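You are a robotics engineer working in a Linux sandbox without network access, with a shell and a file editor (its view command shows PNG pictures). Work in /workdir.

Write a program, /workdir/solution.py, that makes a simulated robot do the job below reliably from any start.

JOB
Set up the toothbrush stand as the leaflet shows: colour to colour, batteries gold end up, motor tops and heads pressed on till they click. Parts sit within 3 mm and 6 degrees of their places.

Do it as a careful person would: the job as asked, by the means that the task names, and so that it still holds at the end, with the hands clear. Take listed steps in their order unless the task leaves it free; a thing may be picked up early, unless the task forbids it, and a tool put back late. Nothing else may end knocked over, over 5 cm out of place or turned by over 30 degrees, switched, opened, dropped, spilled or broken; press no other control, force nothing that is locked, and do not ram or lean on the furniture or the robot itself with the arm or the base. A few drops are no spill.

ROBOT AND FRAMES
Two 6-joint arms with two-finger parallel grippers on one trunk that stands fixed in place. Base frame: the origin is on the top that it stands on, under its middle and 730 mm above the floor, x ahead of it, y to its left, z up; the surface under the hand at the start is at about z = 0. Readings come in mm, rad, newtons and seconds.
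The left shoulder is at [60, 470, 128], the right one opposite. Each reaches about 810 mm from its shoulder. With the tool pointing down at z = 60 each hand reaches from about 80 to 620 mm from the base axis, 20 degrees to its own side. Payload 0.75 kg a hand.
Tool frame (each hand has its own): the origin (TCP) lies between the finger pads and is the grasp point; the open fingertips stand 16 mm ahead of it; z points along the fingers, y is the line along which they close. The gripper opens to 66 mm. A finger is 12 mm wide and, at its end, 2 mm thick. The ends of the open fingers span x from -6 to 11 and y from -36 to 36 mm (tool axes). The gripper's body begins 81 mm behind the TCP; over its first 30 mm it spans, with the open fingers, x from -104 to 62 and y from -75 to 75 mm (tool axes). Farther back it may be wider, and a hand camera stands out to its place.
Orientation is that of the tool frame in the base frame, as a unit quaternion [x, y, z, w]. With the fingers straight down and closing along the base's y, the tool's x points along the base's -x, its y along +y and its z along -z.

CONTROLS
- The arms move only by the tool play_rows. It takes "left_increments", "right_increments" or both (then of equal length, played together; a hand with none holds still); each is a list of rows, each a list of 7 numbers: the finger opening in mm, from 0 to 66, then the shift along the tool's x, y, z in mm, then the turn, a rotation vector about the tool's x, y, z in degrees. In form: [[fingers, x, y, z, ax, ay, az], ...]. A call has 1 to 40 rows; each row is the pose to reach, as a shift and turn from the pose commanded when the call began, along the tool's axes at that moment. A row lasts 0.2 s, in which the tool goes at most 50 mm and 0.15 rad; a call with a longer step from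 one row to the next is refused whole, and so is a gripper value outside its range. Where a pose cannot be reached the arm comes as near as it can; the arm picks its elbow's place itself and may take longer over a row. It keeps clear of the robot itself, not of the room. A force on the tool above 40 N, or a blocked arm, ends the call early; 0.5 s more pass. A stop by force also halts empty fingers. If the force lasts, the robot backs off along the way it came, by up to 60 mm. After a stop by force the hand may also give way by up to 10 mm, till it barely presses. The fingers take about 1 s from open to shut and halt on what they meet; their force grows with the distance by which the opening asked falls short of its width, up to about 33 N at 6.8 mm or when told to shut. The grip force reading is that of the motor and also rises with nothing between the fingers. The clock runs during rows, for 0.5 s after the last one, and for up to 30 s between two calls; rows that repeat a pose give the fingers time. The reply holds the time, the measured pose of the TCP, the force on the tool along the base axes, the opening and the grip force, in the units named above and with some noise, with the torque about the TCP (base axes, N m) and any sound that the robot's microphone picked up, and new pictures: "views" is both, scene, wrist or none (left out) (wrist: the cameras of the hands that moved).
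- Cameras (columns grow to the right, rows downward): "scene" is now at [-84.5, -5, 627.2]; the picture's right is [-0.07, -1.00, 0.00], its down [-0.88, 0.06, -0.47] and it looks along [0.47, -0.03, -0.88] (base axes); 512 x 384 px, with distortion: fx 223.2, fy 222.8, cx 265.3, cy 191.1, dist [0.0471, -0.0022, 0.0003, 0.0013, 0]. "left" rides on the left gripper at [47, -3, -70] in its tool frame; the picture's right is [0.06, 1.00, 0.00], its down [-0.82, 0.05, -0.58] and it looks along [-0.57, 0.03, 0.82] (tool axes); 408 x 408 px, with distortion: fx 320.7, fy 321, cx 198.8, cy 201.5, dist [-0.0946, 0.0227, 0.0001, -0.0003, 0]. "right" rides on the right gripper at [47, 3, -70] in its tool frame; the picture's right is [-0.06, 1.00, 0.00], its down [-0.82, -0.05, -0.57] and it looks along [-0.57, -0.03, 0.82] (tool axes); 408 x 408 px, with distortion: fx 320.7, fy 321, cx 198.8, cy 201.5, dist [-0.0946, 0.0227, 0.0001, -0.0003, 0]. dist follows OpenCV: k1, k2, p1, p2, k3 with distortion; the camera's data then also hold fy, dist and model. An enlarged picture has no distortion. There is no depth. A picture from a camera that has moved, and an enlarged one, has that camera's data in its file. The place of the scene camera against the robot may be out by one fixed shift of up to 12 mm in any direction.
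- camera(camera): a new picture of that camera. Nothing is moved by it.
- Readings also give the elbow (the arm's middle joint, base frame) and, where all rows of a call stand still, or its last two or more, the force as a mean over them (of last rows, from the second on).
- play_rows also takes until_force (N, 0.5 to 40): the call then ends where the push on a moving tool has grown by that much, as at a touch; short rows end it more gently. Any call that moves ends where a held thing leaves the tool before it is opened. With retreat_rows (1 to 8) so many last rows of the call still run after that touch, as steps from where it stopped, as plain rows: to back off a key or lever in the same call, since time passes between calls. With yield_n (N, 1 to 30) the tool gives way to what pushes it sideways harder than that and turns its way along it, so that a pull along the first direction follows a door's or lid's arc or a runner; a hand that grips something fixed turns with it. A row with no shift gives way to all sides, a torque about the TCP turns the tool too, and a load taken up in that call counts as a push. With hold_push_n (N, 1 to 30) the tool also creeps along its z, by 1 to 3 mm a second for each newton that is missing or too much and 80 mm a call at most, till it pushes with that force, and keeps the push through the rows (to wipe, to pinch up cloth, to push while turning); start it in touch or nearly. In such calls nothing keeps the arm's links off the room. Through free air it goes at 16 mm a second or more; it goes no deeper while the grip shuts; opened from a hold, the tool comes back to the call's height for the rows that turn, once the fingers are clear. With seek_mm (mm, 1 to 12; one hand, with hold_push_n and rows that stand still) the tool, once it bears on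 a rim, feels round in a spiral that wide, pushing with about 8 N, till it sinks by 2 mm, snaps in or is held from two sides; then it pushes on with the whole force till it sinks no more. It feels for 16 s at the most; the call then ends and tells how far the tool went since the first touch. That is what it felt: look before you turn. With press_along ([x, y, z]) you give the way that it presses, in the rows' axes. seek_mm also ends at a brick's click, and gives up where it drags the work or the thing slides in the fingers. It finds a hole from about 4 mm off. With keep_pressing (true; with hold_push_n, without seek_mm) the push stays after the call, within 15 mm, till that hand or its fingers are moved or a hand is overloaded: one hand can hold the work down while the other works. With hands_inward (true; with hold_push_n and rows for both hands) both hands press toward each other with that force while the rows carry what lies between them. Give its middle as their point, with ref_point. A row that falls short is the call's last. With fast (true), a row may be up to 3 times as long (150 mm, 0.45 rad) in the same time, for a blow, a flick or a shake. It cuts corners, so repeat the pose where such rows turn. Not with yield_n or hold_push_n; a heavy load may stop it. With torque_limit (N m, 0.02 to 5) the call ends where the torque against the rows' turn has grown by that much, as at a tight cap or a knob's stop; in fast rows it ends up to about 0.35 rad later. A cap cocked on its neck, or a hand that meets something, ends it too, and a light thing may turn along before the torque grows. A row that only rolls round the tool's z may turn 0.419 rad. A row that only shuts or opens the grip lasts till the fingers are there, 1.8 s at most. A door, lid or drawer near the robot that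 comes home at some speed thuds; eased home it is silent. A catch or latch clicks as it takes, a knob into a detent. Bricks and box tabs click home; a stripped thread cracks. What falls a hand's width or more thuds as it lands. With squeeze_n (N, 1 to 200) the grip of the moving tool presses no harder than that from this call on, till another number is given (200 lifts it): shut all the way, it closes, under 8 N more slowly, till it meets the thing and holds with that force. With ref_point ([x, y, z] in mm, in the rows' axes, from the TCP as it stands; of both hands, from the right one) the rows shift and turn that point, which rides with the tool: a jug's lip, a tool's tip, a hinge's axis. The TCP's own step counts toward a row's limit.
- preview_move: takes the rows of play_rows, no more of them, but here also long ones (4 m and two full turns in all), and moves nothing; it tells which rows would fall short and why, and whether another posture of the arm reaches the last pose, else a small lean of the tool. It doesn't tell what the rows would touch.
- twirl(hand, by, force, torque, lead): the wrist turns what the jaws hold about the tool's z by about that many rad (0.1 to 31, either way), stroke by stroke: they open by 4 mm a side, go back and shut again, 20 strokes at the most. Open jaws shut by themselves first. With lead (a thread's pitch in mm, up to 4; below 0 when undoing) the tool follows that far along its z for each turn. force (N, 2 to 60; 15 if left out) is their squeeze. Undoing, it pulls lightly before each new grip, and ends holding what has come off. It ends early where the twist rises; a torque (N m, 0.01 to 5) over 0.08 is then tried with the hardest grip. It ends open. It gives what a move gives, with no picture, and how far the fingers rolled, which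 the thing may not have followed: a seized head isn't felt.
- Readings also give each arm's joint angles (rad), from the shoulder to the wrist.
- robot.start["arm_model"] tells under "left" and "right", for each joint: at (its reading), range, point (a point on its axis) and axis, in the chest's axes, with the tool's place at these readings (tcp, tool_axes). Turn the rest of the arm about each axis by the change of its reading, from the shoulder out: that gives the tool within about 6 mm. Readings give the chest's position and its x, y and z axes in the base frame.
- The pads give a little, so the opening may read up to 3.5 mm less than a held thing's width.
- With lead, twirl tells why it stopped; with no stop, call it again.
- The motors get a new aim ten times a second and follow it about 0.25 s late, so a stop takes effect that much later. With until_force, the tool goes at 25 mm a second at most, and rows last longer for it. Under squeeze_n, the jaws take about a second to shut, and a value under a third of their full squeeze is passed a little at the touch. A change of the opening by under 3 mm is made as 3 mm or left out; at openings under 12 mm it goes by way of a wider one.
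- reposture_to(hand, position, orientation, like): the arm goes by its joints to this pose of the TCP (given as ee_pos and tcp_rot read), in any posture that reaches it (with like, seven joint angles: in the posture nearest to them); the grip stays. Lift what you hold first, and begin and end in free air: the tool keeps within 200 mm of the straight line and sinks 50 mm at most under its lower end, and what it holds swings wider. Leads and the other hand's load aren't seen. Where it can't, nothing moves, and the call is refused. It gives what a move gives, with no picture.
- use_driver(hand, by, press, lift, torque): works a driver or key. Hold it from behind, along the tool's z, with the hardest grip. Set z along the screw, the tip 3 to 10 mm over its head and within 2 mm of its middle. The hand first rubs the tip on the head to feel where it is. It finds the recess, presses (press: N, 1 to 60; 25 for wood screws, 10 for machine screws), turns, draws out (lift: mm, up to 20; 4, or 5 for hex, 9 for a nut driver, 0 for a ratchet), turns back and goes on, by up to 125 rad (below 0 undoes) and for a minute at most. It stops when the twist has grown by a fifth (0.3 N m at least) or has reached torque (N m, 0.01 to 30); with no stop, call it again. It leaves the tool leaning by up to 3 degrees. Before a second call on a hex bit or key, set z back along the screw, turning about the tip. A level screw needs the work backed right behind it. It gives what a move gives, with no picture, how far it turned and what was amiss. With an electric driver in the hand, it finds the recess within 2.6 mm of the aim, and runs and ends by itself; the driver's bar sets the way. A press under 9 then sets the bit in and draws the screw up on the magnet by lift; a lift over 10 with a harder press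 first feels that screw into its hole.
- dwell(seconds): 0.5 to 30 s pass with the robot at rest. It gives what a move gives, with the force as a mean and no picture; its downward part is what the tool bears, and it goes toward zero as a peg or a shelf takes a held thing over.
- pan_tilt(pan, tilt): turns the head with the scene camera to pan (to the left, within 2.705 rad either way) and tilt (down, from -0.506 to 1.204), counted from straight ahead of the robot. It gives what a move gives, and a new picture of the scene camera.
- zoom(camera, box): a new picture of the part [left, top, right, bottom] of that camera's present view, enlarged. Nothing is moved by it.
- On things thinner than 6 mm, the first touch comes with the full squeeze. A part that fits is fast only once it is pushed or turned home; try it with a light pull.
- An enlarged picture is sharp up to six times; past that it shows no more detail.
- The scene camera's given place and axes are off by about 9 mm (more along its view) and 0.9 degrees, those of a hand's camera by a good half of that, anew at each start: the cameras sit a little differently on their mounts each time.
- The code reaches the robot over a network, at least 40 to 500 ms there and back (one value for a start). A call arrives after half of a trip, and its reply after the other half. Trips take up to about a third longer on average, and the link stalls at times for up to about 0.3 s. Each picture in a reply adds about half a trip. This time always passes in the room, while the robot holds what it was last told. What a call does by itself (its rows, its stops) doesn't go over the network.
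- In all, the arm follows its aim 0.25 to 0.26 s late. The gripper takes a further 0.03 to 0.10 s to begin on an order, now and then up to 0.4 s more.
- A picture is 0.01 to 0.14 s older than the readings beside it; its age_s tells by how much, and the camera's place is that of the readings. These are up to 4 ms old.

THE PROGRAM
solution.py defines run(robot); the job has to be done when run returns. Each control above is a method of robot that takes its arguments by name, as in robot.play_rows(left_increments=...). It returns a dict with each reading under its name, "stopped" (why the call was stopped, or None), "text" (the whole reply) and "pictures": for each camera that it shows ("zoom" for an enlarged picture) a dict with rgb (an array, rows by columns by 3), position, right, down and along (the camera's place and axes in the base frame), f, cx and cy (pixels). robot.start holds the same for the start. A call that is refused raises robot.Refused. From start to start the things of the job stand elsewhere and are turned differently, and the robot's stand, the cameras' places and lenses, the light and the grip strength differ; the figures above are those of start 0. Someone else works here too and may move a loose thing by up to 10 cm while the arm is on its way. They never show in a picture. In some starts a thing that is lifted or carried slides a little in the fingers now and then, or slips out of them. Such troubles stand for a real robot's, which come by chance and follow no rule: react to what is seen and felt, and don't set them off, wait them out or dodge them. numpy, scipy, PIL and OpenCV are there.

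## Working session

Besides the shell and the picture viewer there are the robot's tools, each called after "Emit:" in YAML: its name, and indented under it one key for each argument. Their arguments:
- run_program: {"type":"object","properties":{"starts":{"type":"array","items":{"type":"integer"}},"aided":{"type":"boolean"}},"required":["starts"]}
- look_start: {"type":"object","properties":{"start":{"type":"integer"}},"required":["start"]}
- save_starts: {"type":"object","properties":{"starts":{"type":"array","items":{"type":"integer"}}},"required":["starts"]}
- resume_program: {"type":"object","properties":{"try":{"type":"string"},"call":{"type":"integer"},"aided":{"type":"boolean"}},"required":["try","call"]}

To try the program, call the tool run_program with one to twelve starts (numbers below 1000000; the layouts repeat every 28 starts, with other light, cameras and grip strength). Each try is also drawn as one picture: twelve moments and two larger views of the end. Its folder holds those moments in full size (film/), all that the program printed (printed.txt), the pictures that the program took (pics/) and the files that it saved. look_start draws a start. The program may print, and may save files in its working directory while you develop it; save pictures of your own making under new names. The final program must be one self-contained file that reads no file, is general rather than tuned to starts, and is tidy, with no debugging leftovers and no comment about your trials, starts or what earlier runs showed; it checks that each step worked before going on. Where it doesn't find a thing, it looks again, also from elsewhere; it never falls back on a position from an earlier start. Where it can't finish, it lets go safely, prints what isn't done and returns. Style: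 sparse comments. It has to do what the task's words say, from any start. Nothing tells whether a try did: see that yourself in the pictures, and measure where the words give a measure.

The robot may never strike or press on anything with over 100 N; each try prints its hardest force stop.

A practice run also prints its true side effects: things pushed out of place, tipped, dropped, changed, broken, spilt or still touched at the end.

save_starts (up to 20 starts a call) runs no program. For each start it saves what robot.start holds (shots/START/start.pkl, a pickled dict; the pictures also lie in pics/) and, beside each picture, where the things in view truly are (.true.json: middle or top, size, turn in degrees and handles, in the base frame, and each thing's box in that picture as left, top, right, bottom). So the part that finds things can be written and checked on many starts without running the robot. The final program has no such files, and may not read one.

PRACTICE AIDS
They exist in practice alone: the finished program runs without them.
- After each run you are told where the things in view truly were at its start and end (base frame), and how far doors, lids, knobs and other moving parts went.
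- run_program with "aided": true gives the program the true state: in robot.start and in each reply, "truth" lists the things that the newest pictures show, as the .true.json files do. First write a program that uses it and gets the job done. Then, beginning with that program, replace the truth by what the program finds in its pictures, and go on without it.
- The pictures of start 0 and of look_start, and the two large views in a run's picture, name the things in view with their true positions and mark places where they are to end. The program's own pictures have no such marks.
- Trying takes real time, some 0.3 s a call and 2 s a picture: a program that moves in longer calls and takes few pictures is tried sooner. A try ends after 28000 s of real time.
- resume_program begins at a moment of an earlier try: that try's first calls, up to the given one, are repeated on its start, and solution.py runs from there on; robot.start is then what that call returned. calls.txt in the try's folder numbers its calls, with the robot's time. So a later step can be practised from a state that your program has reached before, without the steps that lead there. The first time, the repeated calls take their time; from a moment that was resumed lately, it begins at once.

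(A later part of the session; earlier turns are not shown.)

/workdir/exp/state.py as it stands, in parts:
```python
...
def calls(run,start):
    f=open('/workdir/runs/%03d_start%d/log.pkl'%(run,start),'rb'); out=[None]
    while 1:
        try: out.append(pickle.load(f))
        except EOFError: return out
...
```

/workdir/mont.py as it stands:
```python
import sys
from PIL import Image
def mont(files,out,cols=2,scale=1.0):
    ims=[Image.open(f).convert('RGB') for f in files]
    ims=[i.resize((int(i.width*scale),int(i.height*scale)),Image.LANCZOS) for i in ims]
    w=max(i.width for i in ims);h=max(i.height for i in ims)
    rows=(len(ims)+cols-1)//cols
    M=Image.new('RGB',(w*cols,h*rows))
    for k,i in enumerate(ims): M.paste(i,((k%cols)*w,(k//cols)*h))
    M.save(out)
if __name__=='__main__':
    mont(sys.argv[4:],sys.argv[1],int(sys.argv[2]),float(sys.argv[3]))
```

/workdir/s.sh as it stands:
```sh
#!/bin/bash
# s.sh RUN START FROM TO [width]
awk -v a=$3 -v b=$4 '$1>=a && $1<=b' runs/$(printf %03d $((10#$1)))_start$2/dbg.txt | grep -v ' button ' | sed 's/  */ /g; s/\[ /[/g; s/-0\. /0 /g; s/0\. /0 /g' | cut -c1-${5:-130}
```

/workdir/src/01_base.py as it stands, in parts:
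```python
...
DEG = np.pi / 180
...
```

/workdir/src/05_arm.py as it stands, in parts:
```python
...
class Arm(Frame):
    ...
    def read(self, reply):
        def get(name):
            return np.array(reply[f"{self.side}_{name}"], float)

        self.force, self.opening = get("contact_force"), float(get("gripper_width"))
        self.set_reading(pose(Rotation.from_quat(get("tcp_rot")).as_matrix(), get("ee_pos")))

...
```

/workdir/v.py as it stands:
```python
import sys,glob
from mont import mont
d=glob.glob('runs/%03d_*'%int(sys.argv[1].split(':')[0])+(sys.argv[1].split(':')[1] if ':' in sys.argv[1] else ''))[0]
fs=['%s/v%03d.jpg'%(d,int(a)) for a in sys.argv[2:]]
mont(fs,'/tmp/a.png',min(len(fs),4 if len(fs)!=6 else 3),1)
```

```bash
cd /workdir && cat src/08_plan.py
```

```text
# Planning: grasps, places to set a part down on the way, and routes that keep clear.

TURNS = flat(0, 0, np.arange(24)[:, None] * 15 * DEG)
BODY = np.array(  # spheres (x, y, z, radius) round the rail, the cameras and the wrist
    [(x, y, -90, 17) for x in (-20, -2, 16) for y in range(-60, 61, 20)]
    + [(51, y, -83, 17) for y in (-6, 6)] + [(34, 0, -92, 14)]
    + [(x, y, z, 20) for x, z in ((-88, -108), (-88, -122), (-64, -112), (-40, -110)) for y in (-9, 9)]
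    + [(0, 0, z, 42) for z in (-125, -160, -200)], float)
GRASPS = {  # heights on the axis with their costs, bites (how far the fingers pass the axis), squeeze
    "beaker": ({62: 0, 48: 0.2, 30: 1}, (9, 6), 18),
    "tube": ({88: 0, 65: 0.2, 40: 0.5}, (8, 5.5), 20),
    "handle": ({70: 0, 58: 0.2, 42: 0.4, 15: 1}, (9, 6), 30),
    "battery": ({45: 0, 36: 1, 22: 1}, (6.5, 4.6), 25),
    "top": ({21: 0, 14: 0.2, 54: 4}, (9, 6), 33),
    "head": ({13: 0, 9: 0.5}, (6.5, 4.6), 33)}
TILTS = np.array([0] + [s * a for a in (15, 30, 40, 50, 60, 75, 90, 115, 135) for s in (-1, 1)]) * DEG
EYE, SIGHT = np.array([47.0, 0, -70]), unit(np.array([-0.33, 0, 0.94]))
GAP = 5.0
RELAY_COST = 5.0


class Blocked(Trouble):
    """There is no free way; nothing has been moved."""


@functools.lru_cache(64)
def hand_spheres(opening):
    """Points on the fingers and spheres round the rest of the hand, in the tool frame."""
    z = np.array([16, 11, 5, -2, -10, -18, -27, -36, -46, -58, -70])
    x0, x1, inner, outer = (np.interp(-z, [-16, 36, 50, 75], column) for column in
                            ([-1.4, -20.2, -26, -26], [8.5, 23, 30, 32], [0, 5.1, 6.3, 6.3], [1.8, 23.3, 29, 32]))
    finger = [np.c_[x0 + (x1 - x0) * a, side * (opening / 2 + y), z, 0 * z]
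              for a in (0, 0.5, 1) for y in (inner, outer) for side in (1, -1)]
    return np.vstack(finger + [BODY])


def grasp_width(part, grasps):
    """How wide the part is between the fingers, for tool poses in its frame."""
    height = point(grasps, PAD)[..., 2]
    if part.kind != "tube":
        return 2 * np.interp(height, *part.girth.T)
    thin, wide = (np.interp(height, TUBE[:, 0], TUBE[:, k]) for k in (1, 2))
    return 2 * np.hypot(thin * grasps[..., 0, 1], (wide + 1.5) * grasps[..., 1, 1])


def upper_side(part):
    """The direction round the axis of a lying part that faces up."""
    up = part.pose()[2, :3]
    return np.arctan2(up[1], up[0]) if part.kind != "tube" and abs(up[2]) < 0.9 else 0


def grasp_table(part):
    """Tool poses in the part's frame, by variant and azimuth, with their costs."""
    heights, bites, _ = GRASPS[part.kind]
    tools, costs = [], []
    for (height, cost), tilt, bite in itertools.product(heights.items(), TILTS, bites):
        depth = min((bite - 5 * abs(np.cos(tilt))) / max(abs(np.sin(tilt)), 0.01), bites[0])
        if bite == bites[0] or abs(tilt) > 35 * DEG:
            R = turn(EY * tilt) @ DOWN
            tools.append(pose(R, EZ * height - R @ [3.5, 0, 16 - max(depth, 0)]))
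            costs.append(cost + 0.7 * (bite != bites[0]))
    tools = TURNS @ flat(0, 0, upper_side(part)) @ np.array(tools)[:, None]
    costs = np.array(costs)[:, None] + np.zeros(len(TURNS))
    across = np.abs(tools[..., 0, 1])
    tips = point(tools, PAD)[..., 2]
    sights = unit(np.array([point(tools, EYE - EZ * back) - part.spot for back in (0, 45)]))
    costs += 0.6 * np.maximum(17 - np.arccos(np.abs(sights[..., 2]).max(0)) / DEG, 0)
    if part.kind == "head":
        frontal = np.abs(unit(sights[0, ..., :2])[..., 0])
        costs += 8 * np.maximum(frontal - 0.7, 0) + 1.5 * (frontal < 0.3)
    if part.kind == "handle" and part.faced:
        costs[(across > 0.7) & (np.abs(tips - 54) < 11)] = np.inf
    if part.kind == "tube":
        costs += 2.5 * across * (tips > 45)
        costs[np.minimum(across, np.abs(tools[..., 1, 1])) > 0.1 + 0.3 * (tips < 45)] = np.inf
    for width in np.unique(grasp_width(part, tools).round()):
        at = grasp_width(part, tools).round() == width
        spheres = hand_spheres(width)
        spheres = spheres[spheres[:, 2] < -5]
        points = apply(tools[at], spheres[:, :3])
        room = np.min([block_distance(block, points) for block in part.shape.blocks], 0) - spheres[:, 3]
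        costs[at] += np.where(room.min(1) < -0.5, np.inf, 0)
    return tools, costs


def opening_for(part, grasps):
    """An opening with which the fingers pass all that the part has above the grasp."""
    width = grasp_width(part, grasps)
    across, along = np.abs(grasps[..., 0, 1]), np.abs(grasps[..., 1, 1])
    passes = np.abs(grasps[..., 2, 2]) > 0.8
    if part.kind == "head":
        width = np.maximum(width, 2 * (10.5 * across + 7 * along) * passes + 2)
    if part.kind == "tube":
        width = np.maximum(width, 43 * along * passes)
    return np.minimum(np.ceil(width / 2 + GAP) * 2, FULL_OPENING)


class Planner:
    def __init__(self, scene):
        self.scene = scene
        self.own = [post(0, z, r, at=arm.mount[:2, 3]) for arm in scene.arms
                    for z, r in ((30, 108), (190, 102))] + [post(0, 700, 58, at=(-20, 0))]
        self.shunned = []

    def room(self, points, radii, but=(), most=20.0):
        """The least distance of each row of spheres from the table and all that stands on it."""
        radii = np.broadcast_to(radii, points.shape[:-1])
        room = np.minimum(points[..., 2] - radii + 1.5, most)
        room = np.minimum(room, self.scene.far_edge - points[..., 0] - radii)
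        near = points[..., 2] - radii < 220 + most
        for thing in self.scene.known(but):
            corners = apply(thing.pose(), thing.shape.corners[::4])
            low, high = corners.min(0) - most - 5, corners.max(0) + most + 5
            at = near.copy() if thing is not self.scene.leaflet else np.ones_like(near)
            for k in range(3):
                at &= (points[..., k] + radii > low[k]) & (points[..., k] - radii < high[k])
            if at.any():
                gap = thing.distance(points[at]) - radii[at] + 1.5 * (thing in self.scene.boards)
                room[at] = np.minimum(room[at], gap - 4 * (thing is self.scene.leaflet))
        at = points[..., 0] - radii < 170 + most
        for block in self.own:
            room[at] = np.minimum(room[at], block_distance(block, points[at]) - radii[at])
        return room.min(-1)

    def hand_room(self, tools, opening, but=()):
        spheres = hand_spheres(opening)
        return self.room(apply(tools, spheres[:, :3]), spheres[:, 3], but)

    @staticmethod
    def posture_cost(hand, tools, lift=45, slack=0):
        cost = 0
        for T in (tools, moved(tools, EZ * lift)):
            q = hand.solve(T)
            elbow, roll, pitch, spin = np.moveaxis(q[..., 2:], -1, 0)
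            x, y, _ = np.moveaxis(point(T, -EZ * HAND), -1, 0)
            margin = np.minimum(np.minimum(q - LOW, HIGH - q).min(-1), pitch - 12 * DEG)
            bad = (elbow < STRETCHED + (4 - slack) / 100) | (margin < (8 - slack) * DEG) | (x < -5 * slack)
            strain = np.array([2 * (1.06 - elbow), 2 * (25 * DEG - margin), 2 * (0.7 - pitch),
                               (100 - x) / 40, (abs(y) - 560) / 25]).clip(0).sum(0)
            cost = cost + np.where(bad, np.inf, strain + 0.15 * roll ** 2 + 0.02 * spin ** 2)
        return cost

    def tool_costs(self, tools, openings, but, base=0, slack=0):
        """For each hand, the cost of having the tool at these poses; `slack` eases the limits."""
        costs = np.full((2,) + tools.shape[:-2], np.inf)
        at = np.isfinite(base + np.zeros(tools.shape[:-2])) & (tools[..., 2, 2] < 0.05 + slack / 30)
        at &= point(tools, (-30, 0, -95))[..., 2] > 40 - 2 * slack
        costs[:, at] = [self.posture_cost(hand, tools[at], slack=slack) for hand in self.scene.arms]
        openings = np.broadcast_to(openings, at.shape)
        for opening in np.unique(openings[at]):
            at = np.isfinite(costs).any(0) & (openings == opening)
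            if at.any():
                room = self.hand_room(tools[at], opening, but)
                costs[:, at] += np.where(room > 1.5 - slack, 12 / np.maximum(room, 1) ** 1.5, np.inf)
        return costs

    def spots(self, part, goal):
        """Free places on flat ground: near the part, near its goal and between the arms."""
        scene = self.scene
        grid = np.mgrid[145:471:15, -440:561:15, :1].reshape(3, -1).T.astype(float)
        grid = grid[scene.on_table(grid, 60)]
        span = part.girth[:, 1].max() + 12
        grid[:, 2] = scene.ground(grid)
        grid = grid[(scene.ground(grid, span) == scene.ground(grid, -span)) & (grid[:, 2] < PLATE_Z)]
        over = grid[:, None] + EZ * [[14], [60]]
        room = np.min([t.distance(over[:, 0] + EZ * 0).clip(0, 120) if t not in scene.boards else
                       np.min([block_distance(b, apply(inverse(t.pose()), over[:, 0]))
                               for b in t.shape.blocks[1:]], 0) + 25
                       for t in scene.known([part])] + [block_distance(b, over[:, 1]) for b in self.own], 0)
        for spot in self.shunned[-3:]:
            room[np.linalg.norm(grid - spot, axis=1) < 70] = 0
        here, there = part.pose()[:3, 3], goal[:3, 3]
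        spots = []
        for anchor in (here, (here + there) / 2, there, (200, 0, 0), (220, 120, 0), (220, -120, 0)):
            merit = np.where(room > span + 12, room.clip(0, 90), -np.inf) \
                - 0.25 * np.linalg.norm(grid - anchor, axis=1)
            if np.isfinite(merit.max()):
                spots.append(grid[merit.argmax()])
                room[np.linalg.norm(grid - spots[-1], axis=1) < 50] = 0
        return spots

    def taking_costs(self, part, grasps, base, but):
        """For each hand, the cost of these grasps of the part where it is now."""
        tools = part.pose() @ grasps
        costs = self.tool_costs(tools, opening_for(part, grasps), but, base) + base

        def apart(T):
            return np.linalg.norm(tools[..., :3, :3] - T[:3, :3], axis=(2, 3))

        costs += [0.05 * apart(hand.pose()) for hand in self.scene.arms]
        return costs + sum(3 * (apart(failed) < 0.5) for failed in part.shunned)

    def plan_twist(self, part, stroke):
        """The best grasp for turning a part where it stands, in the form that plan() gives."""
        grasps, base = grasp_table(part)
        after = self.tool_costs(part.pose() @ stroke @ grasps, opening_for(part, grasps), [part], base)
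        costs = self.taking_costs(part, grasps, base, [part]) + 0.2 * after
        if part.kind == "head":
            costs += insertion_cost(part, grasps)
        else:
            costs += 3 + 2 * grasps[..., 2, 2] + unit(point(grasps, EYE)[..., :2])[..., 0]
        k, v, a = np.unravel_index(costs.argmin(), costs.shape)
        return costs.min(), self.scene.arms[k], grasps[v, a], None

    def plan(self, part, goal, aside=False, ignore=()):
        """The cheapest way to bring the part to the goal; with `aside`, via some free place.

        Returns the cost, the hand, the grasp, and the poses to go on to, each with the cost
        that is left from there. The first of these poses are the goal's TURNS.
        """
        but = [part, *ignore]
        grasps, base = grasp_table(part)
        openings = opening_for(part, grasps)
        tilt = np.arctan2(grasps[:, 0, 2, 0], -grasps[:, 0, 2, 2])[:, None]
        take = self.taking_costs(part, grasps, base, but)
        if not np.isfinite(take).any():
            return np.inf, None, None, None
        rolled = (np.arange(24)[:, None] + np.arange(24)) % 24
        poses, tables, left = [], [], []

        def add(T, extra, cost_left):
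            costs = self.tool_costs(T @ grasps, openings, but, np.where(np.isfinite(base).any(1), 0, np.inf)[:, None])
            poses.append(T @ TURNS)
            tables.append(np.moveaxis((costs + extra)[..., rolled], 2, 0))
            left.append(np.full(24, float(cost_left)))

        def best():
            for _ in range(3):
                held = np.array([(t + v[:, None, None, None]).min(0) for t, v in zip(tables, left)])
                for t, v in list(zip(tables, left))[1:]:
                    np.minimum(v, (t + base + held.min(0)).min((1, 2, 3)) + RELAY_COST, out=v)
            total = take + held[int(aside):].min(0, initial=np.inf)
            k, v, a = np.unravel_index(total.argmin(), take.shape)
            rest = np.concatenate([left[0] + (np.inf if aside else 0)] + left[1:])
            return total.min(), self.scene.arms[k], grasps[v, a], (np.vstack(poses), rest)

        add(goal, insertion_cost(part, grasps), 0)
        step = 12 if part.kind == "tube" else 1 if part.kind in ("beaker", "battery", "top") else 24
        left[0][np.arange(24) % step > 0] = np.inf
        if best()[0] < RELAY_COST + 1.5:
            return best()
        spots, unknown = self.spots(part, goal), 4 * RELAY_COST if aside else np.inf
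        for spot in spots:
            add(pose(p=spot), 0.3 * tilt ** 2, unknown)
        if best()[0] > 3 * RELAY_COST + aside * RELAY_COST:
            for spot, heading in itertools.product(spots[:3], TURNS[::3]):
                add(lying(part, heading, spot), 1.0, unknown + RELAY_COST)
        return best()

    def way_out(self, T, opening, but=()):
        """The direction in which the open hand comes free best: back along the fingers, or up."""
        ways = unit(np.array([-T[:3, 2], EZ - T[:3, 2], EZ]))
        tools = moved(T, ways[:, None] * np.arange(8, 50, 8)[:, None])
        room = self.hand_room(tools, opening, but).min(1).clip(None, 6) - [0, 0.5, 1]
        room -= 20 * np.isinf([self.posture_cost(hand, tools[:, -1], 0) for hand in self.scene.arms]).all(0)
        return ways[room.argmax()]

    def hover(self, hand, T, way, opening):
        """The pose on the way to the grasp T for a first look, before the fingers are round anything."""
        tools = moved(T, way * np.arange(45, 95, 15)[:, None])
        merit = self.hand_room(tools, opening).clip(None, 11) - np.arange(len(tools))
        return tools[np.argmax(merit - 30 * np.isinf(self.posture_cost(hand, tools, 0)))]

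    def clearing(self, hand, T, opening, other):
        """The nearest pose on the way out from T where the hand may rise and change its opening."""
        ways = unit(np.array([-T[:3, 2], EZ - T[:3, 2], EZ]))
        openings = np.unique(np.linspace(opening, other, 4).round())

        def headroom(tools):
            above = moved(tools[..., None, :, :], EZ * np.arange(0, 130, 16)[:, None])
            return np.min([self.hand_room(above, width).min(-1) for width in openings], 0)

        if headroom(T) > 4:
            return T
        far = np.arange(0, 150, 10)
        tools = moved(T, ways[:, None] * far[:, None])
        passing = np.minimum.accumulate(self.hand_room(tools, round(opening)), 1)
        merit = headroom(tools).clip(-6, 6) + 4 * passing.clip(None, 2) - far / 50 \
            - 30 * (far > 0) * np.isinf(self.posture_cost(hand, tools, 0, 3))
        return tools[np.unravel_index(merit.argmax(), merit.shape)]

    def carried(self, hand, opening):
        """The spheres of the hand, as it is and at another opening, and of what it holds."""
        spheres = np.unique(np.vstack([hand_spheres(round(width)) for width in (hand.opening, opening)]), axis=0)
        if hand.held:
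            beads, radii = hand.held.beads()
            spheres = np.vstack([spheres, np.c_[apply(hand.held.local, beads), radii * 1.2 + 1]])
        return spheres

    def route(self, hand, T, opening):
        """Joint readings for a way to the tool pose T that keeps clear of everything."""
        spheres, start = self.carried(hand, opening), hand.pose()

        def raised(T, lift):
            T = moved(T, EZ * lift)
            x, y, z = point(T, -EZ * HAND) - hand.mount[:3, 3]
            excess = np.hypot(x, y) - np.sqrt(max(578 ** 2 - z * z, 1))
            return moved(T, -unit(np.array([x, y, 0])) * max(excess, 0)) if lift else T

        def between(a, b, detour):
            stops = [a] + [np.r_[aloft[:3], q[3:]] for q in (a, b) if detour] + [b]
            return np.vstack([np.linspace(q, r, 2 + int(np.abs(r - q).max() / 0.03))[1:]
                              for q, r in zip(stops, stops[1:])])

        ways, aloft = [], hand.solve(pose(DOWN, (280, hand.sign * 220, 250)))
        heights = (0, 30, 70, 120, 180)
        for detour, *lifts in sorted(itertools.product((0, 400), heights, heights), key=sum):
            if detour and any(ample > -8 and least > -0.5 for ample, least, _ in ways):
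                break
            a, b = raised(start, lifts[0]), raised(T, lifts[1])
            path = np.vstack([hand.line(a), between(hand.solve(a), hand.solve(b), detour), hand.line(T, b)])
            path = np.vstack([hand.q, np.clip(path, LOW + 2 * DEG, HIGH - 2 * DEG)])
            if np.abs(np.diff(path, axis=0)).max() > 0.5:
                continue
            frames = [hand.parent.pose() @ F for F in links(path + hand.offset())]
            points = apply(frames[-1], spheres[:, :3])
            room = self.room(points, spheres[:, 3], [hand.held])
            room = np.minimum(room, self.room(apply(frames[2], EX * [[150], [200], [250]]), 38, [hand.held]))
            gone = np.r_[0, np.cumsum(np.linalg.norm(np.diff(points, axis=0), axis=2).max(1))]
            need = np.minimum(room[0] + 0.15 * (gone - 30).clip(0), room[-1] + 0.15 * (gone[-1] - gone - 30).clip(0))
            ways.append(((room - need.clip(None, 16)).min(), (room - need.clip(None, 2)).min(), path))
            if ways[-1][0] > -1:
                return path
        _, least, path = max(ways, key=lambda way: way[0] + 3 * min(way[1], 0), default=(0, -9, None))
        if least < -1.5:
            note('route', len(ways), least, start[:3, 3], T[:3, 3])  #D
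            raise Blocked("no free way for the " + hand.side + " hand")
        return path

    def viewpoint(self, at, side=None, busy=None, shunned=(), ranges=(165, 210)):
        """A hand and a tool pose from which its camera sees a point, if given from that side."""
        best = np.inf, None, None
        around, tilt, far = (v.ravel() for v in np.meshgrid(
            np.arange(24) * 15 * DEG, np.array([10, -5, -20]) * DEG, ranges))
        R = about(EZ, around) @ about(EY, tilt) @ DOWN
        sight = R @ SIGHT
        tools = pose(R, at - sight * far[:, None] - R @ EYE)
        room = self.hand_room(tools, FULL_OPENING)
        cost = np.where(room > 15, far / 200, np.inf)
        steps = at - sight[:, None] * np.arange(35, 140, 8)[:, None]
        cost += 3 * (self.room(steps, 0, self.scene.boards) < 8)
        if side is not None:
            cost += 6 * (1 + unit(sight * [1, 1, 0]) @ side) + 3 * (1 + sight @ side)
        for T in shunned:
            cost += 5 * np.maximum(unit(sight * [1, 1, 0]) @ unit(T[:3, :3] @ SIGHT * [1, 1, 0]) - 0.5, 0)
        for hand in self.scene.arms:
            costs = cost + self.posture_cost(hand, tools, 0) + 0.2 * (hand is not busy)
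            if costs.min() < best[0]:
                best = costs.min(), hand, tools[costs.argmin()]
        return best[1:]


def lying(part, heading, spot):
    """The pose of a part that lies on its side at a spot."""
    slope = 0.053 * (part.kind == "beaker")
    T = heading @ pose(turn(EY * (np.pi / 2 - slope))) @ flat(0, 0, np.pi - upper_side(part))
    half = part.shape.middle[2]
    return moved(T, spot + EZ * (part.girth[:, 1].max() - slope * half) - T[:3, 2] * half)


def insertion_cost(part, grasps):
    """A tool that is near the part's axis pushes straight, and its camera has to see the seat."""
    tilt = np.arctan2(grasps[..., 2, 0], -grasps[..., 2, 2])
    cost = (tilt / (30 * DEG)) ** 2 * {"top": 2.5, "head": 1.5}.get(part.kind, 0.6)
    x, _, z = np.moveaxis(point(inverse(grasps), -6 * EZ) - EYE, -1, 0)
    cost += (np.maximum(np.abs(np.arctan2(-x, z) - 35 * DEG) - 22 * DEG, 0) / (4 * DEG)) ** 2
    if part.kind == "handle":
        cost += 0.6 * (1 + unit(point(grasps, EYE)[..., :2])[..., 0])
    if part.kind == "top":
        cost += np.where(point(grasps, PAD)[..., 2] > 35, np.inf, 0)
    return cost + 3 * np.maximum(tilt, 0)
```

```bash
cd /workdir && cat src/07_hand.py; sed -n 450,466p runs/032_start45/calls.txt | cut -c1-200
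```

```text
# Moving a hand and taking pictures.

FULL_OPENING = 66.0
STIFFNESS = np.array([87, 265, 227, 45, 75, 25]) * 1000.0  # of the joints, in N mm per rad


class Stopped(Trouble):
    """The robot ended a move early."""


def weight_levers(q):
    """The torque of the arm's own weight on each joint, in units of about 1 N m."""
    frames = links(q)
    elbow, wrist, tool = frames[2][:3, 3], frames[3][:3, 3], frames[6][:3, 3]
    masses = [(1, 0.8, elbow / 2), (3, 0.9, (elbow + wrist) / 2), (6, 1.0, 0.6 * wrist + 0.4 * tool)]
    motion = twists(q)
    return sum(-0.00981 * mass * (motion[2] + np.cross(motion[3:].T, at)[:, 2]) * (np.arange(6) < n + 1)
               for n, mass, at in masses)


class Lag:
    """Learns how far each joint rests from its command: sag, a bias and a band of friction."""

    def __init__(self):
        self.terms = np.array([[0, 0, 0.2], [0.12, 0, 0.55], [0.14, 0, 0.45],
                               [0.5, 0, 0.15], [0.3, 0, 0.15], [0, 0, 0.3]]) * DEG
        self.P = np.array([np.diag(np.array([sag, 0.2, 0.12]) * DEG) ** 2
                           for sag in (0, 0.04, 0.04, 0.3, 0.3, 0)])

    @staticmethod
    def features(q, way):
        return np.c_[weight_levers(q), np.ones(6), -way]

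    def at(self, q, way):
        return (self.terms * self.features(q, way)).sum(1)

    def learn(self, q, way, lag):
        self.P[:, 1, 1] += (0.07 * DEG) ** 2
        x = self.features(q, way)
        Px = (self.P @ x[..., None])[..., 0]
        gain = Px / ((Px * x).sum(1) + (0.08 * DEG) ** 2)[:, None] * (np.abs(way) > 0.9)[:, None]
        self.terms += gain * np.clip(lag - self.at(q, way), -0.6 * DEG, 0.6 * DEG)[:, None]
        self.P -= gain[:, :, None] * Px[:, None]


class Hand(Arm):
    def __init__(self, belief, robot, side):
        super().__init__(belief, robot.start, side)
        self.robot, self.pair = robot, [self]
        self.lag = Lag()
        self.aim = None
        self.grip = self.width = FULL_OPENING
        self.park = pose(DOWN, (250, self.sign * 470, 270))

    def call(self, name, **arguments):
        try:
            reply = getattr(self.robot, name)(**arguments)
        except self.robot.Refused as refusal:
            self.aim = None
            raise Stopped(refusal) from None
        if self.held and any(word in str(reply.get("heard")) for word in ("snap", "click")):
            self.held.clicked = True
        if name != "zoom":
            for hand in self.pair:
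                hand.read(reply)
        return reply

    def resync(self):
        """Makes the commanded pose known by commanding the present one outright."""
        aim = self.mount @ links(self.q - self.lag.at(self.q, np.zeros(6)))[-1]
        self.call("reposture_to", hand=self.side, position=aim[:3, 3].tolist(),
                  orientation=Rotation.from_matrix(aim[:3, :3]).as_quat().tolist())
        self.aim = aim

    def play(self, aims, grips, **options):
        """Plays poses for the motors, each with an opening."""
        lead = difference(self.aim, aims[0])
        count = int(max(np.linalg.norm(lead[:3]) / 45, np.linalg.norm(lead[3:]) / 0.14))
        if count:
            shares = np.arange(1, count + 1)[:, None] / (count + 1)
            aims, grips = np.vstack([nudged(self.aim, shares * lead), aims]), np.r_[[self.grip] * count, grips]
        for first in range(0, len(aims), 40):
            steps = inverse(self.aim) @ aims[first:first + 40]
            rows = np.c_[np.clip(grips[first:first + 40], 0, FULL_OPENING), steps[:, :3, 3],
                         turn_of(steps[:, :3, :3]) / DEG]
            reply = self.call("play_rows", **{self.side + "_increments": rows.tolist()}, **options)
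            self.aim, self.grip = aims[first:first + 40][-1], rows[-1, 0]
            if reply["stopped"] or "out of reach" in reply["text"]:
                self.aim = None
                raise Stopped(reply["stopped"] or "out of reach")
        return reply

    def drive(self, path, speed=1.0, grip=None, free=True):
        """Goes through joint readings, with the commands set off by the expected lag."""
        if self.aim is None:
            self.resync()
        path = np.vstack([self.q, np.clip(path, LOW + 2 * DEG, HIGH - 2 * DEG)])
        steps = (lambda T: inverse(T[:-1]) @ T[1:])(links(path)[-1])
        lengths = np.max([np.linalg.norm(steps[:, :3, 3], axis=1) / 36,
                          np.linalg.norm(turn_of(steps[:, :3, :3]), axis=1) / 0.11,
                          np.abs(np.diff(path, axis=0)).max(1) / 0.16], 0) / speed + 1e-6
        lengths *= np.interp(path[1:, 2], [STRETCHED, 1.0], [2.2, 1])
        total = lengths.sum()
        pace = np.ones(int(total + 1 + 1.4 * (total > 1)))
        pace[[0, -1]] = 0.3
        way, aims, before = np.zeros(6), [], self.q
        for s in np.cumsum(pace) / pace.sum() * total:
            q = np.array([np.interp(s, np.r_[0, np.cumsum(lengths)], column) for column in path.T])
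            way = np.clip(way + (q - before) / (0.04 * DEG), -1, 1)
            aims.append(q - self.lag.at(q, way))
            before = q
        grip = self.grip if grip is None else grip
        aims.append(aims[-1])
        reply = self.play(self.mount @ links(np.array(aims))[-1], np.full(len(aims), grip))
        lag = wrap(self.q - aims[-1])
        if np.abs(lag - self.lag.at(self.q, way)).max() > 5 * DEG:
            note('DESYNC', lag / DEG)  #D
            self.aim = None
            raise Stopped("the " + self.side + " hand does not follow")
        if free:
            self.lag.learn(self.q, way, lag)
        return reply

    def push(self, q, at, force):
        """Stays at the readings q and bears down on the point `at` with about that force."""
        motion = twists(q + self.offset())
        lever = motion[2] + np.cross(motion[3:].T, point(inverse(self.parent.pose()), at))[:, 2]
        torque = -force * lever
        aim = q - self.lag.at(q, np.clip(torque / 1000, -1, 1)) + torque / STIFFNESS
        if self.aim is None:
            self.resync()
        self.play(self.mount @ links(np.array([aim] * 3))[-1], [self.grip] * 3)

    def feel_down(self, depth):
        """Sinks by up to that depth, until the tool meets something."""
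        if self.aim is None:
            self.resync()
        aims = moved(self.aim, -EZ * np.arange(0, depth + 5, 5)[:, None])
        self.play(aims, np.full(len(aims), self.grip), until_force=8)

    def line(self, T, start=None):
        """Joint readings along the straight way to a true pose."""
        start = self.pose() if start is None else start
        step = difference(start, T)
        count = 1 + int(max(np.linalg.norm(step[:3]) / 12, np.linalg.norm(step[3:]) / 0.08))
        return self.solve(nudged(start, np.linspace(0, 1, count + 1)[1:, None] * step))

    def error(self, T, at=np.zeros(3)):
        """How far the tool's point `at` and its axes are from where T would have them."""
        return (np.linalg.norm(point(T, at) - point(self.pose(), at)),
                np.linalg.norm(difference(self.pose(), T)[3:]))

    def settle(self, T, within=0.7, at=np.zeros(3), speed=0.5):
        for _ in range(6):
            far, turned = self.error(T, at)
            if far < within and turned < within * DEG:
                return True
            self.drive(self.line(T), speed)
        return self.error(T, at)[0] < 2 * within

    def set_grip(self, opening, **options):
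        if self.aim is None:
            self.resync()
        aim = self.mount @ links(self.q - self.lag.at(self.q, np.zeros(6)))[-1]
        return self.play(np.array([aim] * 4), [self.grip] + [opening] * 3, **options)

    def view(self, at=None, zoom=1.0):
        """A picture from the hand's camera, enlarged about a point of the base frame."""
        f, centre = self.lens
        size = np.array(self.robot.start["pictures"][self.side]["rgb"].shape[1::-1])
        half = size / zoom / 2
        if at is not None:
            seen = point(inverse(self.camera.pose()), at)
            centre = centre + f * seen[:2] / max(seen[2], 1)
        centre = np.clip(centre, half, size - half)
        box_ = np.r_[centre - half, centre + half].tolist()
        picture = self.call("zoom", camera=self.side, box=box_)["pictures"]["zoom"]
        self.set_reading(seen_from(picture) @ inverse(self.eye))
        return View(self.camera, picture["rgb"], picture["f"], (picture["cx"], picture["cy"]))


class Head(Frame):
    """The scene camera, turned once to where it has the whole table in view."""

    def __init__(self, belief, robot):
        self.robot = robot
        self.wide = robot.pan_tilt(pan=0.15, tilt=1.0)["pictures"]["scene"]
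        super().__init__(belief, None, seen_from(self.wide), spread(8, 0.8))

    def view(self, points, f=1100):
        """An enlarged view that takes in the points, stitched from as many pictures as needed."""
        seen = apply(inverse(self.pose()), points)
        seen = (seen[:, :2] / seen[:, 2:]).clip([-1.08, -0.55], [1.08, 0.55]) * f
        wide = self.wide
        tile = np.array(wide["rgb"].shape[1::-1])
        count = np.ceil((np.ptp(seen, axis=0) + 60 * (f < 1000)) / (tile - 24)).astype(int).clip(1)
        size = count * (tile - 24)
        centre = size / 2 - (seen.min(0) + seen.max(0)) / 2
        whole = np.zeros((size[1], size[0], 3), np.float32)
        for place in itertools.product(*map(range, count)):
            ray = ((np.array(place) + 0.5) * (tile - 24) - centre) / f
            k1, k2 = wide["dist"][:2]
            at = wide["f"] * ray * (1 + k1 * (ray @ ray) + k2 * (ray @ ray) ** 2) + (wide["cx"], wide["cy"])
            half = tile * wide["f"] / f / 2
            at = np.clip(at, half, tile - half)
            picture = self.robot.zoom(camera="scene", box=np.r_[at - half, at + half].tolist())["pictures"]["zoom"]
            scale = f / picture["f"]
            to_whole = np.c_[np.eye(2) * scale, centre - scale * np.array([picture["cx"], picture["cy"]])]
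            layer = cv2.warpAffine(np.float32(picture["rgb"]) + 1, to_whole, tuple(size),
                                   flags=cv2.INTER_LINEAR, borderValue=(np.nan,) * 3)
            new = ~np.isnan(layer[..., 0])
            shared = new & (whole[..., 0] > 0)
            gain = whole[shared].mean(0) / layer[shared].mean(0) if shared.sum() > 200 else 1
            whole[new] = layer[new] * gain
        return View(self, np.uint8(whole.clip(0, 255)), f, centre)
450 644.2 s zoom
451 647.8 s play_rows
452 647.8 s zoom
453 649.5 s play_rows
454 650.5 s play_rows
455 651.5 s play_rows
456 652.5 s play_rows
457 653.4 s play_rows
458 654.4 s play_rows
459 654.5 s zoom
460 655.7 s play_rows
461 656.5 s reposture_to
462 658.3 s play_rows
463 659.7 s play_rows
464 663.3 s play_rows
465 663.4 s zoom
466 663.5 s zoom
```

```bash
cd /workdir && cat exp/debug.py | head -120; cat exp/e8.py; cat exp/state.py
```

```text
import pickle, time, traceback, os, sys, io
DEBUG=0
np.set_printoptions(precision=1,suppress=True,linewidth=250)
_N=[0]; _CALLS=[0]; _T0=time.time()
def note(*a):
    with open('dbg.txt','a') as f: print('%d'%_CALLS[0],*a,file=f)
def canvas(view,k=1):
    im=np.clip(view.rgb**2-8+.5,0,255).astype(np.uint8)
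    return cv2.resize(im,None,fx=k,fy=k,interpolation=cv2.INTER_CUBIC) if k!=1 else im
def snap(scene,view,tag='',res={}):
    im=canvas(view)
    for th in scene.known():
        T=inverse(view.camera.pose())@th.pose()
        if not view.shows(view.project(apply(T,th.shape.skin[0][::10]))).any(): continue
        pts=model_edges(view,th.shape,T,scene.solids(view,th))[0]
        u=(view.project(apply(T,pts))+.5).astype(int); im[u[:,1],u[:,0]]={True:(255,0,255),False:(255,0,0),None:(0,255,255)}[res.get(th)]
    _N[0]+=1; cv2.putText(im,'%d %s'%(_N[0],tag),(3,14),0,.5,(255,255,0)); cv2.imwrite('v%03d.jpg'%_N[0],im[...,::-1],[1,92]); return _N[0]
def dump_look(scene,view,hand,thing):
    C=inverse(view.camera.pose()); things=scene.fixtures+scene.parts
    d=dict(rgb=cv2.imencode('.png',canvas(view))[1],f=view.f,centre=view.centre,target=things.index(thing),camera=view.camera.pose(),
      things=[(t.state,t.faced,C@t.pose(),scene.belief.doubt(view.camera,t)) for t in things],fingers=[(a.opening,C@a.pose()) for a in scene.arms if view.camera in(a.camera,scene.head)])
    pickle.dump(d,open('l%03d.pkl'%(_N[0]+1),'wb'))
    return view.camera.pose(),C@thing.pose()
def report_look(scene,view,hand,thing,seen,before):
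    d=difference(before[1],inverse(view.camera.pose())@thing.pose()); d[:3]+=np.cross(d[3:],thing.shape.middle)
    gone=[k.name for k,r in seen.items() if r is False]
    note('  v%d'%snap(scene,view,thing.name,seen),seen.get(thing),'d',d/spread(1,1),'cam %.1f'%np.linalg.norm(difference(before[0],view.camera.pose())[:3]),'n%d'%sum(r is True for r in seen.values()),*(['GONE']+gone if gone else []),truth_note(scene,thing))
_TRUTH=[None]
def truth_note(scene,thing):
    if not _TRUTH[0] or not thing.colour: return ''
    out=[]; things=_TRUTH[0]['things'] if isinstance(_TRUTH[0],dict) else _TRUTH[0]
    for p in scene.parts:
        if p.colour==thing.colour and p.kind!='battery':
            for t in things:
                if t['name'].startswith(p.colour) and t['name'].endswith(p.kind) and (p is thing or p.kind=='handle'):
                    out.append('%s true z%d yaw %d tilt %d est z%.0f yaw %.1f tilt %.0f'%(p.kind,t['centre'][2],t['yaw'],t['tilt'],point(p.pose(),p.shape.middle)[2],yaw_of(p.pose())/DEG-90,tilt_of(p.pose())/DEG))
    return ' | '.join(out)
class Recorder:
    """Logs every call (without pictures)."""
    def __init__(s,robot): s._r=robot; s.start=robot.start; s.Refused=robot.Refused; s._f=open('log.pkl','wb')
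    def __getattr__(s,name):
        def call(**k):
            _CALLS[0]+=1
            try: r=getattr(s._r,name)(**k)
            except s.Refused as e:
                note('REFUSED',name,e); raise
            pickle.dump((name,k,{a:b for a,b in r.items() if a!='pictures'}),s._f); s._f.flush()
            if 'truth' in r: _TRUTH[0]=r['truth']
            if r.get('stopped'): note('STOPPED',r['stopped'])
            for key in r:
                if 'sound' in key or 'heard' in key: note('SOUND',key,r[key])
            return r
        return call
class _P(pickle.Pickler):
    def persistent_id(s,o):
        if isinstance(o,Recorder): return 'robot'
        if isinstance(o,type) and globals().get(o.__name__) is o and o.__module__==Job.__module__: return 'class '+o.__name__
def checkpoint(job,part,name=None):
    note('=====',part.name,'%.0fs'%(time.time()-_T0))
    with open(name or 'state%d.pkl'%_CALLS[0],'wb') as f: _P(f).dump((job,job.hands[0].robot.start,_N[0]))
def restore(robot,path,calls):
    robot=Recorder(robot)
    class U(pickle.Unpickler):
        def persistent_load(s,k): return robot if k=='robot' else globals()[k[6:]]
    job,robot.start,_N[0]=U(open(path,'rb')).load(); _CALLS[0]=calls
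    return job
def summary(job):
    S=job.scene.stand.pose()
    for t in job.scene.known(): note('end',t.name,t.state,point(t.pose(),t.shape.middle),'tilt %.1f yaw %.1f'%(tilt_of(t.pose())/DEG,yaw_of(t.pose())/DEG-90))
def guarded(f):
    try: f()
    except Exception: note(' | '.join(l.strip() for l in traceback.format_exc().split('\n')[-14:] if '^^' not in l)); print('EXC')
    note('time %.0f'%(time.time()-_T0))
def run(robot):
    def f():
        job=Job(Recorder(robot)); job.prepare(); job.work(); job.finish(); checkpoint(job,job.scene.stand); summary(job)
    guarded(f)
exec(open('/workdir/exp/replay.py').read())
exec(open('/workdir/exp/debug.py').read().split('class Recorder')[1].join(['class Recorder','']).split('def guarded')[0])
_CALLS=[0];_N=[0]
class Dummy:
    start=None; Refused=Exception
def load(run,start,call=None):
    d='/workdir/runs/%03d_start%d/'%(run,start)
    calls=sorted(int(f[len(d)+5:-4]) for f in glob.glob(d+'state*.pkl'))
    c=calls[-1] if call is None else max([calls[0]]+[x for x in calls if x<=call])
    class U(pickle.Unpickler):
        def persistent_load(s,k): return Dummy if k=='robot' else globals()[k[6:]]
    return U(open(d+'state%d.pkl'%c,'rb')).load()[0]
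def calls(run,start):
    f=open('/workdir/runs/%03d_start%d/log.pkl'%(run,start),'rb'); out=[None]
    while 1:
        try: out.append(pickle.load(f))
        except EOFError: return out
_load=load
def load(*a):
    j=_load(*a); sc=j.scene
    if not hasattr(sc,'base'):
        sc.base=Frame(j.belief); sc.far_edge=650; j.planner.shunned=[]; j.trying=None
        for p in sc.parts: p.clicked=False
    for p in sc.fixtures+sc.parts:
        if not hasattr(p,'faced'): p.faced=p.kind!='handle' or not p.shape.is_round
    return j
def survey_at(job,run,start,n):
    """the survey from its overlay picture vNNN.jpg"""
    rgb=cv2.imread('/workdir/runs/%03d_start%d/v%03d.jpg'%(run,start,n))[...,::-1].copy()
    seen=apply(inverse(job.head.pose()),TABLE); seen=(seen[:,:2]/seen[:,2:]).clip([-1,-.55],[1,.55])*1100
    return View(job.head,rgb,1100,np.array(rgb.shape[1::-1])/2-(seen.min(0)+seen.max(0))/2)
```

```bash
cd /workdir && cat > /tmp/a.py <<'E'
exec(open('/workdir/exp/state.py').read())
c=calls(32,45)
for i in range(450,464):
    n,k,r=c[i]
    if 'right_ee_pos' in r: print(i,n,r['right_ee_pos'],r['right_contact_force'],np.array(r['right_joint angles'])/DEG)
E
python3 /tmp/a.py; python3 v.py 32:45 133 134 135; ./s.sh 32 45 460 520 120 | grep -E 'plan|TROU|LOST|goes|closed|==='
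```

```text
451 play_rows [221.8, -173.2, 34.3] [0.6, 0.5, 3.6] [ 55.58   7.68   0.   120.72  12.61  51.68 100.9 ]
453 play_rows [221.4, -170.0, 19.5] [0.2, -5.3, 13.3] [ 55.58   9.8    0.   121.41  13.92  48.7   99.92]
454 play_rows [221.5, -169.7, 19.5] [0.7, -6.3, 18.5] [ 55.58   9.8    0.   121.41  14.09  48.59  99.69]
455 play_rows [221.7, -169.3, 19.7] [-1.8, -10.8, 24.1] [ 55.58   9.8    0.   121.41  14.09  48.41  99.69]
456 play_rows [221.7, -168.8, 19.6] [-3.4, -14.6, 25.2] [ 55.58   9.8    0.   121.52  14.32  48.3   99.69]
457 play_rows [221.9, -168.3, 19.6] [-7.5, -19.8, 27.5] [ 55.58   9.8    0.   121.41  14.32  48.19  99.69]
458 play_rows [222.2, -168.1, 19.5] [-4.8, -16.3, 35.4] [ 55.58   9.8    0.   121.41  14.32  48.19  99.41]
460 play_rows [221.4, -167.3, 19.3] [-0.7, -0.3, 3.2] [ 55.58   9.91   0.   121.3   14.73  48.19  99.18]
461 reposture_to [221.8, -167.2, 19.3] [-1.1, -10.5, 21.4] [ 55.52   9.91   0.   121.41  14.78  48.13  99.18]
462 play_rows [218.4, -164.8, 52.1] [0.2, -0.7, -5.1] [ 56.32   6.47   0.   118.32  13.29  55.29 102.1 ]
463 play_rows [218.1, -164.2, 63.2] [1.4, 0.0, -4.9] [ 56.38   5.79   0.   116.6   12.89  58.38 103.02]
460 TROUBLE stopped in row 2 (right hand): the force on the tool passed its limit at 40 N (the readings are from after t
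476 ===== yellow top 766s
478 plan yellow top cost 16.6 right tilt 89 at 14 room 4.6
481 plan yellow top cost 16.6 right tilt 89 at 14 room 4.6
486 closed 24.6 want 26.0 33.1
488 goes to 14 [394.2 -149.2 21. ] left 12.6
496 ===== yellow top 807s
498 plan yellow top cost 6.1 right tilt -40 at 18 room 5.9
501 plan yellow top cost 5.9 right tilt -40 at 18 room 5.8
508 closed 24.6 want 26.0 32.4
510 goes to 0 [300.7 60.4 93.3] left 5.5
```

View /tmp/a.png

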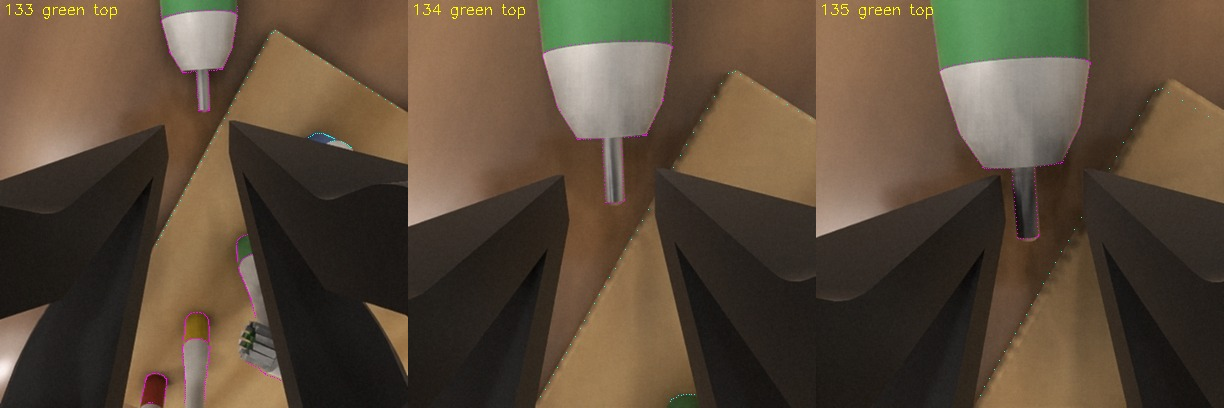

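```bash
cd /workdir && cat > /tmp/a.py <<'E'
exec(open('/workdir/exp/state.py').read())
for run,ss in ((40,(46,47,57,59,60,61)),(41,range(62,68)),(32,(41,45,46,47,57,59)),(31,(33,39,40,41,43,44))):
  for s in ss:
    c=calls(run,s); F=[]
    for i in range(1,len(c)):
        n,k,r=c[i]
        if n!='play_rows': continue
        side='left' if 'left_increments' in k else 'right'
        f=np.linalg.norm(r[side+'_contact_force'])
        F.append((i,f,r[side+'_grasp_force'],r[side+'_ee_pos'][2]))
    F=np.array(F); e=F[F[:,2]<6]
    big=e[e[:,1]>13]
    print(run,s,'empty pct',np.percentile(e[:,1],[50,95,99]).round(1),' '.join('%d:%.0f'%(a,b) for a,b,_,_ in big[:12]),'| max held %.0f'%F[F[:,2]>=6,1].max())
E
python3 /tmp/a.py
```

```text
40 46 empty pct [ 5.4 13.6 16.9] 21:15 164:14 279:13 352:15 391:16 476:14 479:17 532:13 571:18 577:14 630:18 639:14 | max held 22
40 47 empty pct [ 5.6 14.  19.4] 387:22 393:20 406:16 435:14 437:14 461:13 504:14 535:15 537:14 546:15 557:15 586:22 | max held 22
40 57 empty pct [ 5.3 14.  17.3] 28:16 403:13 558:14 567:13 574:17 619:15 623:15 624:14 626:19 627:16 658:14 670:14 | max held 30
40 59 empty pct [ 6.1 14.9 16.4] 23:14 26:14 190:16 194:15 198:18 200:16 207:13 289:13 292:14 336:16 344:13 538:13 | max held 19
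40 60 empty pct [ 5.6 15.3 17.3] 27:14 280:14 325:16 410:17 411:14 413:19 436:15 439:17 440:17 442:14 546:14 549:17 | max held 21
40 61 empty pct [ 5.6 14.6 18.2] 21:17 28:14 150:15 184:20 286:16 291:18 294:17 299:15 300:14 509:14 512:18 515:14 | max held 23
41 62 empty pct [ 6.  16.5 22.9] 28:13 83:17 281:15 282:19 283:20 284:24 285:27 286:29 310:14 409:17 412:15 414:16 | max held 23
41 63 empty pct [ 5.1 15.  19. ] 21:19 23:13 153:17 194:21 259:20 379:15 382:14 384:15 427:15 549:13 552:14 555:14 | max held 21
41 64 empty pct [ 5.6 15.6 17.3] 28:15 447:16 493:15 511:14 521:16 530:13 536:16 538:16 562:17 564:16 567:14 587:15 | max held 22
41 65 empty pct [ 6.1 16.3 18.2] 27:13 55:18 60:15 63:18 71:14 88:14 185:15 190:16 194:17 382:13 439:13 445:16 | max held 21
41 66 empty pct [ 5.3 14.7 18.1] 21:18 28:14 57:15 77:16 330:21 355:14 513:16 531:13 583:14 589:17 592:14 596:14 | max held 23
41 67 empty pct [ 5.2 15.4 18.9] 43:16 312:16 321:13 342:17 345:21 347:22 348:19 350:17 474:13 497:18 499:17 580:17 | max held 20
32 41 empty pct [ 5.6 15.9 17.8] 53:16 55:18 56:18 84:14 86:14 88:14 329:14 333:16 345:13 347:18 348:16 349:14 | max held 19
32 45 empty pct [ 5.8 16.4 27.2] 176:16 178:13 197:17 200:18 336:15 408:13 453:14 454:20 455:26 456:29 457:35 458:39 | max held 20
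32 46 empty pct [ 5.6 13.1 16.7] 18:16 25:13 81:13 148:17 269:14 376:17 456:14 532:16 533:19 535:16 601:15 825:13 | max held 21
32 47 empty pct [ 5.8 15.5 18.6] 82:13 219:15 224:13 231:13 391:17 398:15 400:14 401:15 403:16 404:16 405:16 406:15 | max held 23
32 57 empty pct [ 5.5 14.  18.7] 25:17 27:15 417:15 486:14 583:15 591:16 626:14 657:15 659:16 660:15 683:14 700:16 | max held 20
32 59 empty pct [ 6.9 15.3 22.2] 18:13 23:14 174:18 178:15 182:14 192:14 193:15 196:18 197:14 305:17 349:15 361:16 | max held 19
31 33 empty pct [ 5.7 14.1 17.9] 18:18 25:14 330:16 366:15 371:18 374:16 379:14 381:15 576:14 629:14 632:17 635:13 | max held 24
31 39 empty pct [ 5.4 13.1 16.3] 25:15 290:16 334:14 343:17 344:13 476:15 479:19 511:16 529:14 576:14 586:13 744:15 | max held 24
31 40 empty pct [ 5.6 15.3 17.6] 24:14 27:16 53:14 56:17 62:18 67:15 69:15 261:14 312:15 323:16 418:13 420:14 | max held 21
31 41 empty pct [ 6.2 16.4 18.3] 53:15 55:16 59:16 61:14 297:13 331:15 333:14 353:16 359:15 360:17 362:18 363:17 | max held 28
31 43 empty pct [ 5.7 15.4 18.6] 25:15 175:14 184:17 185:18 369:14 394:17 456:15 463:14 465:15 483:13 488:14 530:13 | max held 21
31 44 empty pct [ 5.6 13.9 16.7] 18:15 20:16 55:16 56:15 194:13 253:13 283:14 287:13 308:13 329:16 525:17 624:16 | max held 20
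```

```bash
cd /workdir && ./s.sh 41 62 268 290 130; cat > /tmp/a.py <<'E'
exec(open('/workdir/exp/state.py').read())
c=calls(41,62)
for i in range(277,290):
    n,k,r=c[i]
    if 'right_ee_pos' in r: print(i,n,r['right_ee_pos'],r['right_contact_force'])
E
python3 /tmp/a.py; python3 v.py 41:62 $(./s.sh 41 62 276 288 | grep -o ' v[0-9]*' | tr -d ' v' | tr '\n' ' ')
```

```text
268 down [-0.6 0.3 3.2 0.4 -0.3 0.1] [1. -2.1 3.9]
271 v88 True d [0.3 -0.6 -2.4 -0.8 0.8 0 ] cam 0.3 n8 
271 SET battery [0.5 0.4 0.6 0 ] False
271 ===== red top 330s
273 v89 True d [-0.9 -1.1 -1. 0 -0.5 0.2] cam 1.3 n5 
273 plan red top cost 7.1 right tilt -40 at 11 room 4.7
273 hover at 75
277 v90 True d [1.2 -2. -0.9 0.1 -0.5 -0.1] cam 2.4 n2 
277 plan red top cost 7.1 right tilt -40 at 11 room 4.6
277 hover at 75
280 v91 True d [-1.7 2. -2.2 -2.4 -3.2 -0.2] cam 1.9 n1 
287 v92 True d [-0.7 0.5 0.8 0.5 1.2 0 ] cam 1.1 n1 
287 TROUBLE the red top has moved
278 play_rows [399.1, -27.6, 36.6] [-5.7, -5.0, 2.6]
279 play_rows [397.0, -28.8, 32.1] [2.6, 1.3, 2.7]
281 play_rows [395.6, -16.6, 27.5] [-8.0, -8.8, 9.8]
282 play_rows [396.6, -15.2, 28.1] [-8.4, -10.5, 13.0]
283 play_rows [396.8, -15.1, 28.3] [0.3, -4.4, 19.1]
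284 play_rows [396.7, -15.0, 28.9] [-5.4, -10.0, 21.0]
285 play_rows [396.5, -15.1, 29.0] [-3.8, -9.3, 25.1]
286 play_rows [396.3, -15.1, 29.0] [1.9, -5.2, 28.9]
288 play_rows [382.5, -9.3, 49.1] [1.1, 0.8, -6.1]
289 play_rows [254.2, -458.4, 260.4] [5.9, 2.5, 3.8]
```

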